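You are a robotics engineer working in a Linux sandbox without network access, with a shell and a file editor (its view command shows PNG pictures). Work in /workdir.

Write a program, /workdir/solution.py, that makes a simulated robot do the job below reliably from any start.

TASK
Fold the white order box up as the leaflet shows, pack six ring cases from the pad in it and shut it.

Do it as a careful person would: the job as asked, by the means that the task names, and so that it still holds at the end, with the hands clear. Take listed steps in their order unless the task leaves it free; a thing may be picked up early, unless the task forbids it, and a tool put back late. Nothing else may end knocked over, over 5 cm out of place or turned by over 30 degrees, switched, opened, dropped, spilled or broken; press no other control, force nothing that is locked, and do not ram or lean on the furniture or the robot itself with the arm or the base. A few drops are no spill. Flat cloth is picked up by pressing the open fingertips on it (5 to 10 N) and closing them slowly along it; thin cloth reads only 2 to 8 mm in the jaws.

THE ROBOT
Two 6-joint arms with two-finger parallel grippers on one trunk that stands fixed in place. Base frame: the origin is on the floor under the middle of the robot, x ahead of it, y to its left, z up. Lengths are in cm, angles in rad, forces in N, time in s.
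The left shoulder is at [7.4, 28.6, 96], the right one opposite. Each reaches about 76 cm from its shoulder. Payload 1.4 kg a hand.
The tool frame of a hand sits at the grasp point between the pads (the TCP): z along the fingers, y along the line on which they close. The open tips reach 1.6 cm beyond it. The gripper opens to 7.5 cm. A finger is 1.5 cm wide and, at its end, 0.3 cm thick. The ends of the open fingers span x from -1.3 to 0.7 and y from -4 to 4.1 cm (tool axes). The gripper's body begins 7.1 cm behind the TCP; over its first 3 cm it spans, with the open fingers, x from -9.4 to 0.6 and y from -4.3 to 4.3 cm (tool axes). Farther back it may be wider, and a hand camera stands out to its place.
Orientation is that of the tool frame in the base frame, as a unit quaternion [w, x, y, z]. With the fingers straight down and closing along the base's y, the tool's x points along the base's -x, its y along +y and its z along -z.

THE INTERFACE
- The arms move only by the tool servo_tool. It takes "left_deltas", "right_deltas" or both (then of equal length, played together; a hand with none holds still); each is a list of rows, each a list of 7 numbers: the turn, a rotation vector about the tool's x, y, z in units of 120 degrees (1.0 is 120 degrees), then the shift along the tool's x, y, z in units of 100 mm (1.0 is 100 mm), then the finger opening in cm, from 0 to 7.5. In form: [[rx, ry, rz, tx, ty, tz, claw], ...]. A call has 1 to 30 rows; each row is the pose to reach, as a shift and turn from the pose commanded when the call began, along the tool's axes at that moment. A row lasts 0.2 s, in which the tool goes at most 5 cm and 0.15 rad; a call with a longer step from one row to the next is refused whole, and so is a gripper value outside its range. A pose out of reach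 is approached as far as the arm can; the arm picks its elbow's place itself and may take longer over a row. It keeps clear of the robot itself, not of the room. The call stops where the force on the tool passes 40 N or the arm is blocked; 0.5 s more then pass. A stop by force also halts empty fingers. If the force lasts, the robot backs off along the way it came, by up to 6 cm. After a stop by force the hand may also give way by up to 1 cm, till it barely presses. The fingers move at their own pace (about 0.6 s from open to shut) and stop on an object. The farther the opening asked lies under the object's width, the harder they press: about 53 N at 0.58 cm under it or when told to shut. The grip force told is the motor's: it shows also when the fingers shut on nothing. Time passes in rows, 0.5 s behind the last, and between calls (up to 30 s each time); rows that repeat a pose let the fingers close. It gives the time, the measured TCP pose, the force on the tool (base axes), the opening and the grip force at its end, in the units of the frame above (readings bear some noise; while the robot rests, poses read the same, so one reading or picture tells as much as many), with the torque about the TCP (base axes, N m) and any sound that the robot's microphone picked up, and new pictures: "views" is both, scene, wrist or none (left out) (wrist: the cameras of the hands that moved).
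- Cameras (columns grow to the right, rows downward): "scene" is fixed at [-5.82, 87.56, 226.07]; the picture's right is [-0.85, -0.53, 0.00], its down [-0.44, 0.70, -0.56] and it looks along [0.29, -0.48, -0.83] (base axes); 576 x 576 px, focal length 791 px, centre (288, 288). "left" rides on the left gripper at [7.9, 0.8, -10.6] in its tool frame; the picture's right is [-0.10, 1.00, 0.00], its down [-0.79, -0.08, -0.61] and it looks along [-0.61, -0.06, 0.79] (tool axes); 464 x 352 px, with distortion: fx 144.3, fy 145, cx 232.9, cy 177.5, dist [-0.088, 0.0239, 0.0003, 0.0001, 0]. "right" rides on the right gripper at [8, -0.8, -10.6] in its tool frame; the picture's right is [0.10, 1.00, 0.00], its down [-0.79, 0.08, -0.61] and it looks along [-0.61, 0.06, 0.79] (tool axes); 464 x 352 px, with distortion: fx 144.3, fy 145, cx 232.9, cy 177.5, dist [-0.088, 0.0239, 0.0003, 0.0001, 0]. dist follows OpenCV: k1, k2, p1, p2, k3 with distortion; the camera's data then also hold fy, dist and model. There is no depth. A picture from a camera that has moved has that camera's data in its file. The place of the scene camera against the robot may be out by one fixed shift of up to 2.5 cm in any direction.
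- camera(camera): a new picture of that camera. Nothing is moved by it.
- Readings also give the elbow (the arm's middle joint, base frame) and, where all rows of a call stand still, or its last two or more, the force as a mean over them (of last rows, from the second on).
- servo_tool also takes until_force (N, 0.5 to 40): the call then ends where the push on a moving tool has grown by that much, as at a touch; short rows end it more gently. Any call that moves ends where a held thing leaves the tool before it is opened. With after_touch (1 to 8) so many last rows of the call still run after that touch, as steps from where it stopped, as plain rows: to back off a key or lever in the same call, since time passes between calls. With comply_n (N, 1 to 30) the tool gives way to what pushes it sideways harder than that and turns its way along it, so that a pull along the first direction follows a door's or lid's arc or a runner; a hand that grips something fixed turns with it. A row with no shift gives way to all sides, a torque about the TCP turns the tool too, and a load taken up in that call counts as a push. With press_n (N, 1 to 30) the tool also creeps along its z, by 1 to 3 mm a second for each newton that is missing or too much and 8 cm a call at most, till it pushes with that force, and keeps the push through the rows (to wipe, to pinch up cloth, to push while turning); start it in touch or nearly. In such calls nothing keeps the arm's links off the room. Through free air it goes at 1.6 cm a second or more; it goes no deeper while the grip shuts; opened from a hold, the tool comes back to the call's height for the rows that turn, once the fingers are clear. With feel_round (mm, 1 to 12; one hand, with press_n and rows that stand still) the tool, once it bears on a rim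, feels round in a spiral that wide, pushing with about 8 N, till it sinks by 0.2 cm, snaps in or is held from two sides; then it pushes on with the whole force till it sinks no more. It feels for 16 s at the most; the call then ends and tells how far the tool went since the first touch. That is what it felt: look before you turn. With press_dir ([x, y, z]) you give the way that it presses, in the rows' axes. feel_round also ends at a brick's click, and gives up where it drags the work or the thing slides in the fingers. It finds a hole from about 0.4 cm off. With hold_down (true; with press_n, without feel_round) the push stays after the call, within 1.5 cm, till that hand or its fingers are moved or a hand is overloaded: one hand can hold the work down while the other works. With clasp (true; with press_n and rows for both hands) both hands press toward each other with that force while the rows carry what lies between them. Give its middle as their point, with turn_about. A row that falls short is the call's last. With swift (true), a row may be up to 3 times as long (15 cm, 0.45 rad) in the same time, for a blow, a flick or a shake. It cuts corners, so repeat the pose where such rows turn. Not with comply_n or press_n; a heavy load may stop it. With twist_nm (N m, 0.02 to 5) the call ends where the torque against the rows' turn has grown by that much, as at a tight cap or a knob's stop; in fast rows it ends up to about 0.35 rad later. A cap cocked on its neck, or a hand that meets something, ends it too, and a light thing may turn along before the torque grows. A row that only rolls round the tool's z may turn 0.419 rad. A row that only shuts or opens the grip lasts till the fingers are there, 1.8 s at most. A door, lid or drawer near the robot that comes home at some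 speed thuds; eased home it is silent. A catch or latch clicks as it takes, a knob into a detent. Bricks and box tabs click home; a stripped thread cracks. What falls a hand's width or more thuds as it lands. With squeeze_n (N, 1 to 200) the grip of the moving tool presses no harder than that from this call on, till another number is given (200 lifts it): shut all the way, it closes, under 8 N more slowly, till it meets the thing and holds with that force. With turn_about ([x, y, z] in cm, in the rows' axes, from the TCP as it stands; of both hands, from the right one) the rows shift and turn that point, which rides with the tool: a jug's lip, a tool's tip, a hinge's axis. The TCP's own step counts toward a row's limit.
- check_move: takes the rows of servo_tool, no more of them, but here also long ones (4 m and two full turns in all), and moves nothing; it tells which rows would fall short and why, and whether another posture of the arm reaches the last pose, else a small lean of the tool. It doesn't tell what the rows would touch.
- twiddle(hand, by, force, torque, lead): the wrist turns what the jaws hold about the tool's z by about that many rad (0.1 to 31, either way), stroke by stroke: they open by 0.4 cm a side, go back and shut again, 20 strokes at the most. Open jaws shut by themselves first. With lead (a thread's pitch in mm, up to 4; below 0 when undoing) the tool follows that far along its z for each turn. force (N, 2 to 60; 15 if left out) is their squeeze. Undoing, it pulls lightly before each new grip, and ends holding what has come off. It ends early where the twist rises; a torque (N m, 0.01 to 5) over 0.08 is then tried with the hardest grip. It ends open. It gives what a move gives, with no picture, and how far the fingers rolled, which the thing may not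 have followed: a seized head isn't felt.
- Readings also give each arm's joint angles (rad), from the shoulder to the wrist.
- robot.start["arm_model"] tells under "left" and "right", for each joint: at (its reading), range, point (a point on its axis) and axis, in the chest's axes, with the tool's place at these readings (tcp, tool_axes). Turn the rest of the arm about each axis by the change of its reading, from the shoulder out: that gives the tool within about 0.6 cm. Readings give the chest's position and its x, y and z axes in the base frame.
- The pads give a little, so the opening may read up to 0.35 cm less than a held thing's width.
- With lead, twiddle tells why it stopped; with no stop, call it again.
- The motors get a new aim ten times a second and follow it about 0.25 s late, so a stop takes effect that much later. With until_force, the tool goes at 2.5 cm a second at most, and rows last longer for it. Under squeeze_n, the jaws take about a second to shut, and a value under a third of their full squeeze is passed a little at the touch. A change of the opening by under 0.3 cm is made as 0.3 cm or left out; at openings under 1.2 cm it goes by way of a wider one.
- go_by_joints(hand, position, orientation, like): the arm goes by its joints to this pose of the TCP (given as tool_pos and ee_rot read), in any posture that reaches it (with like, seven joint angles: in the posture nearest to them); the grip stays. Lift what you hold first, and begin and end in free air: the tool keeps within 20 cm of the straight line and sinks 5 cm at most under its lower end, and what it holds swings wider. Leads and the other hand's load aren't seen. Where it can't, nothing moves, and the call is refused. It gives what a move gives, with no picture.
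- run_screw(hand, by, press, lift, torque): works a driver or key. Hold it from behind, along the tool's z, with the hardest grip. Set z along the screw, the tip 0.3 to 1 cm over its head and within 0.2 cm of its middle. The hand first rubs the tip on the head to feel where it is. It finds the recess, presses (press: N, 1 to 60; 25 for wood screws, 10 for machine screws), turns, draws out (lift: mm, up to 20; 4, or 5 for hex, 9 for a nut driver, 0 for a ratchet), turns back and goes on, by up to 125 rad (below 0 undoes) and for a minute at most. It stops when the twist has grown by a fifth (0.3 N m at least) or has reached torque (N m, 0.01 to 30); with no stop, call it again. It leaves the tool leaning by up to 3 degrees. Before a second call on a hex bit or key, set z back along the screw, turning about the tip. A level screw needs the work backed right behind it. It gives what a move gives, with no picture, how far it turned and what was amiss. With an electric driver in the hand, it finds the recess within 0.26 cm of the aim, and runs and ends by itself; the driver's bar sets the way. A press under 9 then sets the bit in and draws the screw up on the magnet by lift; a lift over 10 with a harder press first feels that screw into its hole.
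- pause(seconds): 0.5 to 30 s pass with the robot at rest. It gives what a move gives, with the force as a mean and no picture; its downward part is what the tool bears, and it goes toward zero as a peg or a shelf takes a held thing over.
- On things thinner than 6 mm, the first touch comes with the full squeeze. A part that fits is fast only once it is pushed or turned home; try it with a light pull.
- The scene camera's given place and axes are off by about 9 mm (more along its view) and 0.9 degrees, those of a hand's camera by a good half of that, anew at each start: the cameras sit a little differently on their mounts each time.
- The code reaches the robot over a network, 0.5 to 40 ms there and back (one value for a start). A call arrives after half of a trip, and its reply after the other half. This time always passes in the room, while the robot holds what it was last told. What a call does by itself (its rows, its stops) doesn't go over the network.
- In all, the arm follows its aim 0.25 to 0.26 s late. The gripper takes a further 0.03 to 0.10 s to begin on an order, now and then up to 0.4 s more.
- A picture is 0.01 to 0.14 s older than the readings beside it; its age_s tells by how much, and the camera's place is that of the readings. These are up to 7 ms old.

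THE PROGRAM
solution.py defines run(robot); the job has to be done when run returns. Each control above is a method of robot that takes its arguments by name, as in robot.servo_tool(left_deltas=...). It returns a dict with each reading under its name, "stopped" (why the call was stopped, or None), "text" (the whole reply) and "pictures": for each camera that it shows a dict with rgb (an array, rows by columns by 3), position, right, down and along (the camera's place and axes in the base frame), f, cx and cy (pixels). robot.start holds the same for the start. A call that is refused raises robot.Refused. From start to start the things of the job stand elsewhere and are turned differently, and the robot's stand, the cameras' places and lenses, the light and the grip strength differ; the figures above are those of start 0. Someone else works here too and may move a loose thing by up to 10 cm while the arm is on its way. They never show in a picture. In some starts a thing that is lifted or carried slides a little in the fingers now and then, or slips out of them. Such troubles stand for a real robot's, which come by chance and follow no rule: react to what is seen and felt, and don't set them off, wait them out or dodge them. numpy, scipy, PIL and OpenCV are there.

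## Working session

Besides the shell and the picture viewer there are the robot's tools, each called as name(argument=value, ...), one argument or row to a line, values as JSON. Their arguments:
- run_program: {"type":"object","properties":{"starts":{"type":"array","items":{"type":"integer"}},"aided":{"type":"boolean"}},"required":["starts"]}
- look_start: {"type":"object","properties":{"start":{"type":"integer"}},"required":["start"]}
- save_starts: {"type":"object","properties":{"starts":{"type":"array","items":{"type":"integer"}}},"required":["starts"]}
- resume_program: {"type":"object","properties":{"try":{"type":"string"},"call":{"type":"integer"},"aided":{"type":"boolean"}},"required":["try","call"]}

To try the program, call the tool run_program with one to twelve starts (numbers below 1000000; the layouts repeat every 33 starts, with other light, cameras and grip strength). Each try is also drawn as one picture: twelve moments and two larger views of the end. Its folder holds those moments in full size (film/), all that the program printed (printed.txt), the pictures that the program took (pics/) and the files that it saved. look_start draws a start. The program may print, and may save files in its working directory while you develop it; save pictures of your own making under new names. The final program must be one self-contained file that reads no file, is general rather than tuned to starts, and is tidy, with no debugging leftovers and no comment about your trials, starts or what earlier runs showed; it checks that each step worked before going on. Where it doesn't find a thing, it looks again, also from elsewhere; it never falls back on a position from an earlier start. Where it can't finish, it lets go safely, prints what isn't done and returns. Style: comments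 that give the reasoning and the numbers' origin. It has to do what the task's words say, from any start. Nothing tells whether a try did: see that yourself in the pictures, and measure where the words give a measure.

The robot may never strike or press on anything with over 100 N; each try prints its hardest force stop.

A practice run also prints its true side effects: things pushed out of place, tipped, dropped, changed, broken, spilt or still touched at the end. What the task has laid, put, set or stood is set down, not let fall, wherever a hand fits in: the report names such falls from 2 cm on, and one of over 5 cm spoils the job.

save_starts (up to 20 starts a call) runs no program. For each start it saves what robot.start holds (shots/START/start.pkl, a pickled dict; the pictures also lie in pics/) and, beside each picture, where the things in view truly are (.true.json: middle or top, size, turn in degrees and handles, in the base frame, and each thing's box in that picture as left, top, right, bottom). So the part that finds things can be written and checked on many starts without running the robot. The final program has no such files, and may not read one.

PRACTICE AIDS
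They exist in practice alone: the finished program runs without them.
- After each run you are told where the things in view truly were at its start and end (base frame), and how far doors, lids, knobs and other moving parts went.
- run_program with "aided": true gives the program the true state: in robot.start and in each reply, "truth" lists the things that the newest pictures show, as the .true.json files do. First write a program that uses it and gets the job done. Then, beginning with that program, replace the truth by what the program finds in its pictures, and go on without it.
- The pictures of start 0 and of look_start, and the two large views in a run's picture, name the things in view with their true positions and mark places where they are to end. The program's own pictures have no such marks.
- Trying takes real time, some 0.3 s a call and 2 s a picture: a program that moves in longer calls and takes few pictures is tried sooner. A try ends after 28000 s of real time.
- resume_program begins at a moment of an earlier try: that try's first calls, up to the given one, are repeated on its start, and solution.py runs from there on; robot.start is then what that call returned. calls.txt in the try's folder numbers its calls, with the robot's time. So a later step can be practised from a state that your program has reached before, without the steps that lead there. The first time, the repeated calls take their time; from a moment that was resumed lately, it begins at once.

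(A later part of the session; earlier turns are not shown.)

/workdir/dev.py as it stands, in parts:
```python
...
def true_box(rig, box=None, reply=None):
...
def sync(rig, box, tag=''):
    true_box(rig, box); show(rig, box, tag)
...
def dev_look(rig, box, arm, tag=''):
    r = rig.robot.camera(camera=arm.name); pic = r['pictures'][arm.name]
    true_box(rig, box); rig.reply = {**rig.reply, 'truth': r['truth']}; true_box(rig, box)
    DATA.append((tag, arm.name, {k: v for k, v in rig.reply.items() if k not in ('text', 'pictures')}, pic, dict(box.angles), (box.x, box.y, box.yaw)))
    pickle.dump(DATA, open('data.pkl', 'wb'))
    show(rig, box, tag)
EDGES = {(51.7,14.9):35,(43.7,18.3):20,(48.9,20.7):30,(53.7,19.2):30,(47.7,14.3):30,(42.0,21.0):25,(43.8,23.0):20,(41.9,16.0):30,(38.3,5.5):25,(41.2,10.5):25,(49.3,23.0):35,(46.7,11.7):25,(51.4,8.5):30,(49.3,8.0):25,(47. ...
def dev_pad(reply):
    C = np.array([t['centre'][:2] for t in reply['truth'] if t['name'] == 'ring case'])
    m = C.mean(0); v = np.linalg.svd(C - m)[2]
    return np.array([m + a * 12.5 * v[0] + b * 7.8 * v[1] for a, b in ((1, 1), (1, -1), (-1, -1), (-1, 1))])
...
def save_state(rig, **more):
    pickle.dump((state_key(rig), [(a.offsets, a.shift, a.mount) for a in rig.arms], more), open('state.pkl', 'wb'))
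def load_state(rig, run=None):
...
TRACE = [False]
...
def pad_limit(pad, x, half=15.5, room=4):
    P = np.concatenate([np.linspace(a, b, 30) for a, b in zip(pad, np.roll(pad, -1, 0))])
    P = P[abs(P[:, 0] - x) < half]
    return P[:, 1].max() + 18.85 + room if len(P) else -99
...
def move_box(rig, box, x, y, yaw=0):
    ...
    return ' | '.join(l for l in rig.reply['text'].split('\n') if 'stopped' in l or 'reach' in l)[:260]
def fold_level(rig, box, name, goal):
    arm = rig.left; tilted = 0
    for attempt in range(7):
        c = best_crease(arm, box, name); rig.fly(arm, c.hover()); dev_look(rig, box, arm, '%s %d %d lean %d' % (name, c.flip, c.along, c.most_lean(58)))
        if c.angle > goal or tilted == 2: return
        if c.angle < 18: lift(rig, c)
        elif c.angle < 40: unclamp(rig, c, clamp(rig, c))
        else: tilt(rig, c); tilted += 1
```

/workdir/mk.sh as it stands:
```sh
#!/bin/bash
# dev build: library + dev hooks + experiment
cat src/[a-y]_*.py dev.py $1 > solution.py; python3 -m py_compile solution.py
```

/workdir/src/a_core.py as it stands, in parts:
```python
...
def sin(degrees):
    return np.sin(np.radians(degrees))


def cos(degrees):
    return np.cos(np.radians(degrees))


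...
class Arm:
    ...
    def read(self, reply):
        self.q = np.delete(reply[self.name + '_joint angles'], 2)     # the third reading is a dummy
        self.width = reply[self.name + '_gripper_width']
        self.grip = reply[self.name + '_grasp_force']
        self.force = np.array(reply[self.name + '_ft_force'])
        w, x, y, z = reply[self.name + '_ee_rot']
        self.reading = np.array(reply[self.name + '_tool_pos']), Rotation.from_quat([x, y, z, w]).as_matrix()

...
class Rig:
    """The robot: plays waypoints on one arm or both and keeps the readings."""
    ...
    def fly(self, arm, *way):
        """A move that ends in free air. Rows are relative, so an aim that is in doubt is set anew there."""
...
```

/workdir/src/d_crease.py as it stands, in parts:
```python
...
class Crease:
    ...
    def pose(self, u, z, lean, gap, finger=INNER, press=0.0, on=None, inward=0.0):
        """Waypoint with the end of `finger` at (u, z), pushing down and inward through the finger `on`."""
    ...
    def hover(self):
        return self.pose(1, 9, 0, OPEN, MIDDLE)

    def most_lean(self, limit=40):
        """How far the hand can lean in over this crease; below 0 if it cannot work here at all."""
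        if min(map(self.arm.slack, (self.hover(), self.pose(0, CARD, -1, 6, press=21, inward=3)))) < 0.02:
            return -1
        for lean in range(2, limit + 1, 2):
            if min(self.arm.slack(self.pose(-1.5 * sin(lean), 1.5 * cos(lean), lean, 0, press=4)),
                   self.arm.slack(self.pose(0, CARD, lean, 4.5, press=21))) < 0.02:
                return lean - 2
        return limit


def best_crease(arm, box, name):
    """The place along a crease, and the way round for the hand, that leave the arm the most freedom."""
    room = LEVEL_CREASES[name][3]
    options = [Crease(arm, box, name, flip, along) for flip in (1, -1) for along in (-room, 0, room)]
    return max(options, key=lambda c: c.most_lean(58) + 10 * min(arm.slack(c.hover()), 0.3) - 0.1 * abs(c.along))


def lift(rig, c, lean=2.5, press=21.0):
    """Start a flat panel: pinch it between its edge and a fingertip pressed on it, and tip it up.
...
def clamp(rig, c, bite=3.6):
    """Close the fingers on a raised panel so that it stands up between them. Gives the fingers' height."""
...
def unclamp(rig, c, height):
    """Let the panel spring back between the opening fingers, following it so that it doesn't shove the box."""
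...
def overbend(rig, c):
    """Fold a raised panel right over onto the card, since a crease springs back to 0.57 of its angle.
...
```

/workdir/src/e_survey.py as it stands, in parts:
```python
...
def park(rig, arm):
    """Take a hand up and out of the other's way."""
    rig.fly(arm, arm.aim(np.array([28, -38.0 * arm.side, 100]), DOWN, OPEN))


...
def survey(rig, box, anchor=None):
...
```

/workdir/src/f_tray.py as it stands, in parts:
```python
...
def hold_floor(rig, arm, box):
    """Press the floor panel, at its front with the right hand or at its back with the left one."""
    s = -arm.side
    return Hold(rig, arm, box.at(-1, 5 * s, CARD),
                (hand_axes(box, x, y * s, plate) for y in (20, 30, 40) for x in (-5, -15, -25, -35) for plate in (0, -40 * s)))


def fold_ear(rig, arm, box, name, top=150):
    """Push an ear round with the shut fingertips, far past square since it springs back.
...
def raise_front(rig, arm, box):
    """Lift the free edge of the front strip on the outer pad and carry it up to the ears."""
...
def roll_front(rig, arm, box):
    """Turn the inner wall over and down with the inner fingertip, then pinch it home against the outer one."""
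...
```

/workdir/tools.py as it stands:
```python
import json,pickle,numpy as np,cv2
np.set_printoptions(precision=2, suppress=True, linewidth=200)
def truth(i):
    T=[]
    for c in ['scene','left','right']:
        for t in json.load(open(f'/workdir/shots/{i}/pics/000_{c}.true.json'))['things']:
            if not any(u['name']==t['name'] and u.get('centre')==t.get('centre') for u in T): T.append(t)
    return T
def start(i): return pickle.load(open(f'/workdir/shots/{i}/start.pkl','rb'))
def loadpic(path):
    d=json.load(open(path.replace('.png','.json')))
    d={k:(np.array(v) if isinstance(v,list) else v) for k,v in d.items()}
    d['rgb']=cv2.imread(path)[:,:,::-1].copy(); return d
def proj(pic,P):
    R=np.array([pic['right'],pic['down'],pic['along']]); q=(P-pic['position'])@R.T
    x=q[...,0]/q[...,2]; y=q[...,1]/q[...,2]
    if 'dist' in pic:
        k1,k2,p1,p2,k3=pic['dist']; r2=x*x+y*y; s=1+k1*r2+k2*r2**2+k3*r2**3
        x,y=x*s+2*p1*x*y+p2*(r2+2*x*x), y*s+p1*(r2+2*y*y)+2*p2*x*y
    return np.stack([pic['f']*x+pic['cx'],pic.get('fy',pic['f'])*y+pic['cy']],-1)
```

```bash
cd /workdir
python3 - <<'E'
s=open('src/d_crease.py').read()
s=s.replace("self.pose(-1.5 * sin(lean), 1.5 * cos(lean), lean, 0, press=4)","self.pose(-3.5 * sin(lean), 3.5 * cos(lean), lean, 0, press=4)")
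open('src/d_crease.py','w').write(s)
s=open('dev.py').read()
a=s.index('def fold_level(')
s=s[:a]+'''def fold_level(rig, box, name, goal, tries=2):
    arm = rig.left; tilted = 0
    for attempt in range(7):
        c = best_crease(arm, box, name); rig.fly(arm, c.hover()); dev_look(rig, box, arm, '%s %d %d lean %d' % (name, c.flip, c.along, c.most_lean(58)))
        if c.angle > goal or tilted == tries: return
        if c.angle < 18: lift(rig, c)
        else: overbend(rig, c); tilted += 1
def stand_side(rig, box, name):
    arm = rig.left; c = best_crease(arm, box, name); c.along = 0; rig.fly(arm, c.hover()); dev_look(rig, box, arm, name)
    h = clamp(rig, c, 2); box.angles[name] = 85; unclamp(rig, c, h); dev_look(rig, box, arm, name)
'''
open('dev.py','w').write(s)
E
cat > exp25.py <<'E'

def run(robot):
    rig = Rig(robot); box = true_box(rig); L, R = rig.left, rig.right
    edge = EDGES.get((box.x, box.y), 30); pad = dev_pad(robot.start)
    if load_state(rig) is None: survey(rig, box, np.array([box.x, box.y, box.yaw]))
    save_state(rig, edge=edge, pad=pad)
    park(rig, R)
    x = max(40, edge + 6); y = max(14, pad_limit(pad, x))
    move_box(rig, box, x, y)
    fold_level(rig, box, 'left side', 80)
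    fold_level(rig, box, 'right side', 80)
    move_box(rig, box, x, y)
    fold_level(rig, box, 'inner wall', 12)
    park(rig, L)
    with hold_floor(rig, R, box):
        for name in ('left back ear', 'right back ear'):
            fold_ear(rig, L, box, name); dev_look(rig, box, L, name)
        park(rig, L)
    park(rig, R)
    with hold_floor(rig, L, box):
        for name in ('left front ear', 'right front ear'):
            fold_ear(rig, R, box, name); dev_look(rig, box, R, name)
        park(rig, R)
    for name in ('right side', 'left side'): stand_side(rig, box, name)
    with hold_floor(rig, L, box):
        raise_front(rig, R, box); dev_look(rig, box, R, 'raised'); dev_look(rig, box, L, 'raised')
        TRACE[0] = True
        roll_front(rig, R, box); dev_look(rig, box, R, 'rolled'); dev_look(rig, box, L, 'rolled')
        park(rig, R)
    park(rig, L)
    sync(rig, box, 'end')
E
./mk.sh exp25.py;  V=1 POSE=39.5,14,0,70 python3 mock.py 11
```

```text
11 calls 119 t 298.3
```

```bash
cd /workdir && ls && wc -l src/*.py dev.py exp25.py
```

```text
__pycache__
coll.py
dev.py
exp17.py
exp18.py
exp19.py
exp20.py
exp21.py
exp22.py
exp23.py
exp24.py
exp25.py
lib.py
mk.sh
mock.py
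old
pics
runs
sheet.py
shots
solution.py
src
start0
t20.py
t21.py
t22.py
t3.py
tmp
tools.py
vis.py
xlib.py
  225 src/a_core.py
   84 src/b_model.py
  132 src/c_vis.py
  178 src/d_crease.py
   63 src/e_survey.py
  128 src/f_tray.py
  100 dev.py
   31 exp25.py
  941 total
```

```bash
cd /workdir && cat src/a_core.py src/b_model.py
```

```text
"""Fold the white order box, pack six ring cases in it and shut it.

Lengths are in cm, forces in N and angles in degrees, except joint angles and rotation vectors (rad).
"""
from itertools import product

import cv2
import numpy as np
from scipy.optimize import least_squares
from scipy.spatial.transform import Rotation

TABLE = 75.0                                    # height of the table's top
UP = np.array([0.0, 0.0, 1.0])
TIP = np.array([-0.3, 0.0, 1.6])                # middle between the fingers' ends, in tool axes
OPEN = 7.5


class Trouble(Exception):
    """A step that did not work and cannot be made good."""


class OutOfReach(Trouble):
    """A pose that the arm cannot take."""


def sin(degrees):
    return np.sin(np.radians(degrees))


def cos(degrees):
    return np.cos(np.radians(degrees))


def unit(v):
    return np.asarray(v, float) / np.linalg.norm(v)


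def turn(vector):
    return Rotation.from_rotvec(vector).as_matrix()


def turn_of(R):
    return Rotation.from_matrix(R).as_rotvec()


def yawed(degrees):
    return turn(np.radians(degrees) * UP)


def wrapped(degrees):
    return (degrees + 180) % 360 - 180


def tool_axes(along, closing):
    """Orientation with the fingers pointing `along` and closing as nearly along `closing` as they can."""
    z = unit(along)
    y = unit(closing - z * (z @ closing))
    return np.column_stack([np.cross(y, z), y, z])


# ---------------------------------------------------------------------------------------------- arms

class Arm:
    """Closed-form model of one arm (lengths from robot.start["arm_model"]) and its calibration.

    A waypoint is an array of the six joint angles, as the motors read them, and the finger opening.
    """
    LOW = np.array([-2.583, -1.536, 0.45, -1.536, 0.035, -2.059])     # the elbow is kept off full stretch
    HIGH = np.array([3.019, 2.059, 3.054, 1.536, 3.107, 2.059])
    STIFFNESS = np.array([7500, 7500, 7500, 1000, 1000, 1000.0])      # N cm per rad, measured by pressing
    UPPER, FORE, BEND = 26.4, 25.23, 0.2402

    def __init__(self, name, start):
        self.name = name
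        self.side = 1 if name == 'right' else -1
        self.root = np.array([6.0, -30.0 * self.side, 96.0])
        self.offsets = np.zeros(6)              # true joint angles less the readings
        self.shift = np.zeros(3)                # true place of the arm less the nominal one
        self.mount = np.zeros(6)                # turn and shift of the camera on its mount, in tool axes
        self.read(start)
        self.sent = np.r_[self.q, min(OPEN, self.width)]      # the waypoint that the robot aims at
        self.lost = False                       # whether a stop has left that aim in doubt

    def read(self, reply):
        self.q = np.delete(reply[self.name + '_joint angles'], 2)     # the third reading is a dummy
        self.width = reply[self.name + '_gripper_width']
        self.grip = reply[self.name + '_grasp_force']
        self.force = np.array(reply[self.name + '_ft_force'])
        w, x, y, z = reply[self.name + '_ee_rot']
        self.reading = np.array(reply[self.name + '_tool_pos']), Rotation.from_quat([x, y, z, w]).as_matrix()

    def forward(self, q):
        """Nominal TCP position, tool axes and Jacobian at joint angles q."""
        azimuth = self.side * q[0]
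        out = np.array([np.cos(azimuth), np.sin(azimuth), 0])
        across = np.cross(UP, out)

        def link(angle):
            return out * np.sin(angle) + UP * np.cos(angle)

        shoulder = self.root + 2 * out
        elbow = shoulder + self.UPPER * link(q[1])
        wrist = elbow + self.FORE * link(q[1] + q[2] - self.BEND)
        stem = link(q[1] + q[2] + q[3])
        centre = wrist + 7.4 * stem
        x0 = np.cross(across, stem)
        swing = self.side * (np.pi / 2 - q[4])
        z = stem * np.cos(swing) + across * np.sin(swing)
        x = x0 * np.cos(self.side * q[5]) + np.cross(z, x0) * np.sin(self.side * q[5])
        p = centre + 4.4 * x + 16.64 * z
        axes = np.array([self.side * UP, across, across, across, self.side * x0, self.side * z])
        points = np.array([self.root, shoulder, elbow, wrist, centre, centre])
        return p, np.column_stack([x, np.cross(z, x), z]), np.c_[np.cross(axes, p - points), axes].T

    def inverse(self, p, R):
        """Nominal joint angles for a TCP pose; NaN where the pose is too far."""
        centre = p - 4.4 * R[:, 0] - 16.64 * R[:, 2] - self.root
        azimuth = np.arctan2(centre[1], centre[0])
        out = np.array([np.cos(azimuth), np.sin(azimuth), 0])
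        across = np.cross(UP, out)
        z = R[:, 2]
        pitch = np.arctan2(z @ out, z[2]) % (2 * np.pi)
        stem = out * np.sin(pitch) + UP * np.cos(pitch)
        wrist = centre - 7.4 * stem
        r, h = wrist @ out - 2, wrist[2]
        c = (r * r + h * h - self.UPPER ** 2 - self.FORE ** 2) / (2 * self.UPPER * self.FORE)
        if abs(c) > 1:
            return np.full(6, np.nan)
        fold = np.arccos(c)
        raised = np.arctan2(r, h) - np.arctan2(self.FORE * np.sin(fold), self.UPPER + self.FORE * c)
        x0 = np.cross(across, stem)
        return np.array([self.side * azimuth, raised, fold + self.BEND, pitch - raised - fold - self.BEND,
                         np.pi / 2 - self.side * np.arcsin(np.clip(z @ across, -1, 1)),
                         self.side * np.arctan2(R[:, 0] @ np.cross(z, x0), R[:, 0] @ x0)])

    def slack(self, waypoint):
        """How far (rad) a waypoint keeps off the joints' limits; below 0 it is out of reach."""
        q = waypoint[:6]
        return -1.0 if np.isnan(q).any() else min((q - self.LOW).min(), (self.HIGH - q).min())

    def tip(self, q=None):
        """True middle between the fingers' ends, and true tool axes."""
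        p, R, _ = self.forward((self.q if q is None else q[:6]) + self.offsets)
        return p + self.shift + R @ TIP, R

    def aim(self, tip, R, opening, push=None, at=None):
        """Waypoint that truly puts the fingers' ends at `tip`, pushing with the force `push` at the point `at`.

        The joints are springs, so a force is made by commanding each joint past its place by torque / stiffness.
        """
        p = tip - R @ TIP
        q = self.inverse(p - self.shift, R)
        if push is not None and not np.isnan(q).any():
            lever = (tip if at is None else at) - p
            q = q + self.forward(q)[2].T @ np.r_[push, np.cross(lever, push)] / self.STIFFNESS
        return np.r_[q - self.offsets, opening]


class Rig:
    """The robot: plays waypoints on one arm or both and keeps the readings."""

    def __init__(self, robot):
        self.robot = robot
        self.left, self.right = self.arms = [Arm(name, robot.start) for name in ('left', 'right')]
        self.reply = robot.start

    def take(self, reply):
        self.reply = reply
        for arm in self.arms:
            arm.read(reply)
        return reply

    @staticmethod
    def rows_between(arm, a, b):
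        """Rows needed from waypoint a to b: a row may go 5 cm and 0.15 rad."""
        steps = np.linspace(a[:6], b[:6], 5)
        poses = [arm.forward(q)[:2] for q in steps]
        pace = max(max(np.linalg.norm(p1 - p0) / 4.6, np.linalg.norm(turn_of(R0.T @ R1)) / 0.14)
                   for (p0, R0), (p1, R1) in zip(poses, poses[1:]))
        return max(1, int(np.ceil(4 * pace)))

    @staticmethod
    def rows(arm, way):
        """Waypoints as the robot takes them: turns and shifts from its present aim, in the tool's axes."""
        p0, R0, _ = arm.forward(arm.sent)
        poses = [arm.forward(w) for w in way]
        return {arm.name + '_deltas': [[*(turn_of(R0.T @ R) / np.radians(120)).tolist(), *(R0.T @ (p - p0) / 10).tolist(),
                                        float(np.clip(w[6], 0, OPEN))] for w, (p, R, _) in zip(way, poses)]}

    def clear(self, arm, way, slack=0.03):
        """Whether an arm can take these waypoints without meeting its limits, the trunk or the other arm."""
        if min(map(arm.slack, way)) < slack:
            return False
        some = list(np.linspace(arm.sent, way[0], 4)[1:-1]) + [way[i] for i in np.linspace(0, len(way) - 1, 12).astype(int)]
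        return 'fall short' not in self.robot.check_move(**self.rows(arm, some))['text']

    def move(self, arm, *way, **options):
        """Take an arm through waypoints. True if it got to the end."""
        if min(map(arm.slack, way)) < -0.03:
            raise OutOfReach(f'the {arm.name} hand cannot reach')
        steps = [w for a, b in zip((arm.sent,) + way, way) for w in np.linspace(a, b, self.rows_between(arm, a, b) + 1)[1:]]
        for first in range(0, len(steps), 30):
            part = steps[first:first + 30]
            reply = self.take(self.robot.servo_tool(**self.rows(arm, part), **options))
            arm.sent = part[-1]
            if reply['stopped'] or 'out of reach' in reply['text']:
                log('   STOP', why(self))
                arm.sent, arm.lost = np.r_[arm.q, arm.sent[6]], True      # the robot now aims at about where it is
                return False
        return True

    def fly(self, arm, *way):
        """A move that ends in free air. Rows are relative, so an aim that is in doubt is set anew there."""
        self.move(arm, *way)
        if arm.lost or abs(arm.q - way[-1][:6]).max() > 0.05:
            p, R, _ = arm.forward(way[-1])
            x, y, z, w = Rotation.from_matrix(R).as_quat()
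            before = arm.q - way[-1][:6]
            self.take(self.robot.go_by_joints(hand=arm.name, position=p.tolist(), orientation=[w, x, y, z],
                                              like=np.insert(way[-1][:6], 2, 0).tolist()))
            log('   resync', arm.name, before.round(3), (arm.q - way[-1][:6]).round(3), self.reply['t'])
            arm.sent, arm.lost = np.r_[way[-1][:6], arm.sent[6]], False

    def picture(self, name):
        return self.robot.camera(camera=name)['pictures'][name]


# ----------------------------------------------------------------------------------------------- box
# Box axes: origin on the table under the middle of the floor panel, Y toward the lid, z up. The left side is at -X.
# The blank's outline and creases were measured in rectified pictures of it.

CARD = 0.3
SIDE_X, EAR_Y, FRONT_Y, TOP_Y, INNER_Y, INNER_END = 10.15, 7.82, -8.16, -13.05, -13.75, -18.55
BACK_Y, LID_Y, FLAP_Y, FLAP_END, WING_X = 8.16, 12.96, 28.35, 32.35, 9.76
SIDE_WIDTH, WING_WIDTH = 4.93, 4.14


def mirrored(points):
    return [(-x, y) for x, y in points][::-1]


def box_panels():
    """name: (parent, a point of its crease, the crease's axis, outline), all as the blank lies flat."""
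    def both(points):
        return points + mirrored(points)

    table = {
        'floor': (None, (0, 0), (1, 0), both([(SIDE_X, FRONT_Y), (SIDE_X, BACK_Y)])),
        'front wall': ('floor', (0, FRONT_Y), (-1, 0), both([(10.3, TOP_Y), (10.3, FRONT_Y)])),
        'wall top': ('front wall', (0, TOP_Y), (-1, 0), both([(9.9, INNER_Y), (9.9, TOP_Y)])),
        'inner wall': ('wall top', (0, INNER_Y), (-1, 0), both(
            [(3.85, INNER_END), (3.95, -18.85), (7.2, -18.85), (7.3, INNER_END), (9.6, INNER_END), (9.9, INNER_Y)])),
        'back wall': ('floor', (0, BACK_Y), (1, 0), both([(10.2, BACK_Y), (10.2, LID_Y)])),
        'lid': ('back wall', (0, LID_Y), (1, 0), both([(WING_X, LID_Y), (WING_X, FLAP_Y)])),
        'lid flap': ('lid', (0, FLAP_Y), (1, 0), both([(9.22, FLAP_Y), (8.1, FLAP_END)])),
    }
    edge = SIDE_X + SIDE_WIDTH
    for hand, s in (('left', -1), ('right', 1)):
        mine = list if s > 0 else mirrored
        side = hand + ' side'
        table[side] = ('floor', (s * SIDE_X, 0), (0, -s),
                       mine([(SIDE_X, -EAR_Y), (edge, -EAR_Y), (edge, EAR_Y), (SIDE_X, EAR_Y)]))
        table[hand + ' front ear'] = (side, (0, -EAR_Y), (-1, 0), mine(
            [(10.55, -14.0), (13.95, -14.0), (14.9, -12.0), (14.9, -EAR_Y), (10.55, -EAR_Y)]))
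        table[hand + ' back ear'] = (side, (0, EAR_Y), (1, 0), mine(
            [(10.55, EAR_Y), (14.9, EAR_Y), (14.9, 11.4), (13.95, 13.35), (10.55, 13.35)]))
        table[hand + ' lid wing'] = ('lid', (s * WING_X, 0), (0, -s), mine(
            [(WING_X, 13.6), (11.2, 14.2), (12.2, 15.3), (13.9, 18.2), (13.9, 26.0), (WING_X, 27.6)]))
    return {name: (parent, np.array([*point, CARD / 2]), np.array([*axis, 0.0]), np.array(outline, float))
            for name, (parent, point, axis, outline) in table.items()}


PANELS = box_panels()


class Box:
    """Where the box is and how far each crease is folded."""

    def __init__(self, x, y, yaw, angles=None):
        self.x, self.y, self.yaw = x, y, yaw
        self.angles = dict.fromkeys(PANELS, 0.0) | (angles or {})

    @property
    def axes(self):
        return yawed(self.yaw)

    def at(self, X, Y, z=0.0):
        """A point given in box axes, in the base frame."""
        return self.axes @ [X, Y, z] + [self.x, self.y, TABLE]

    def local(self, point):
        return (point - np.array([self.x, self.y, TABLE])) @ self.axes

    def panel_poses(self):
        """For each panel, the turn and shift that take its flat coordinates to the base frame."""
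        poses = {'floor': (self.axes, self.at(0, 0))}
        for name, (parent, point, axis, _) in PANELS.items():
            if parent:
                R, (Rp, tp) = turn(axis * np.radians(self.angles[name])), poses[parent]
                poses[name] = Rp @ R, Rp @ (point - R @ point) + tp
        return poses


def within(outline, xy):
    """Which of the points xy lie inside a polygon."""
    x, y = xy[:, :1], xy[:, 1:2]
    a, b = outline, np.roll(outline, -1, 0)
    crossing = (b[:, 0] - a[:, 0]) * (y - a[:, 1]) / (b[:, 1] - a[:, 1] + 1e-12) + a[:, 0]
    return (((a[:, 1] > y) != (b[:, 1] > y)) & (x < crossing)).sum(1) % 2 == 1
```

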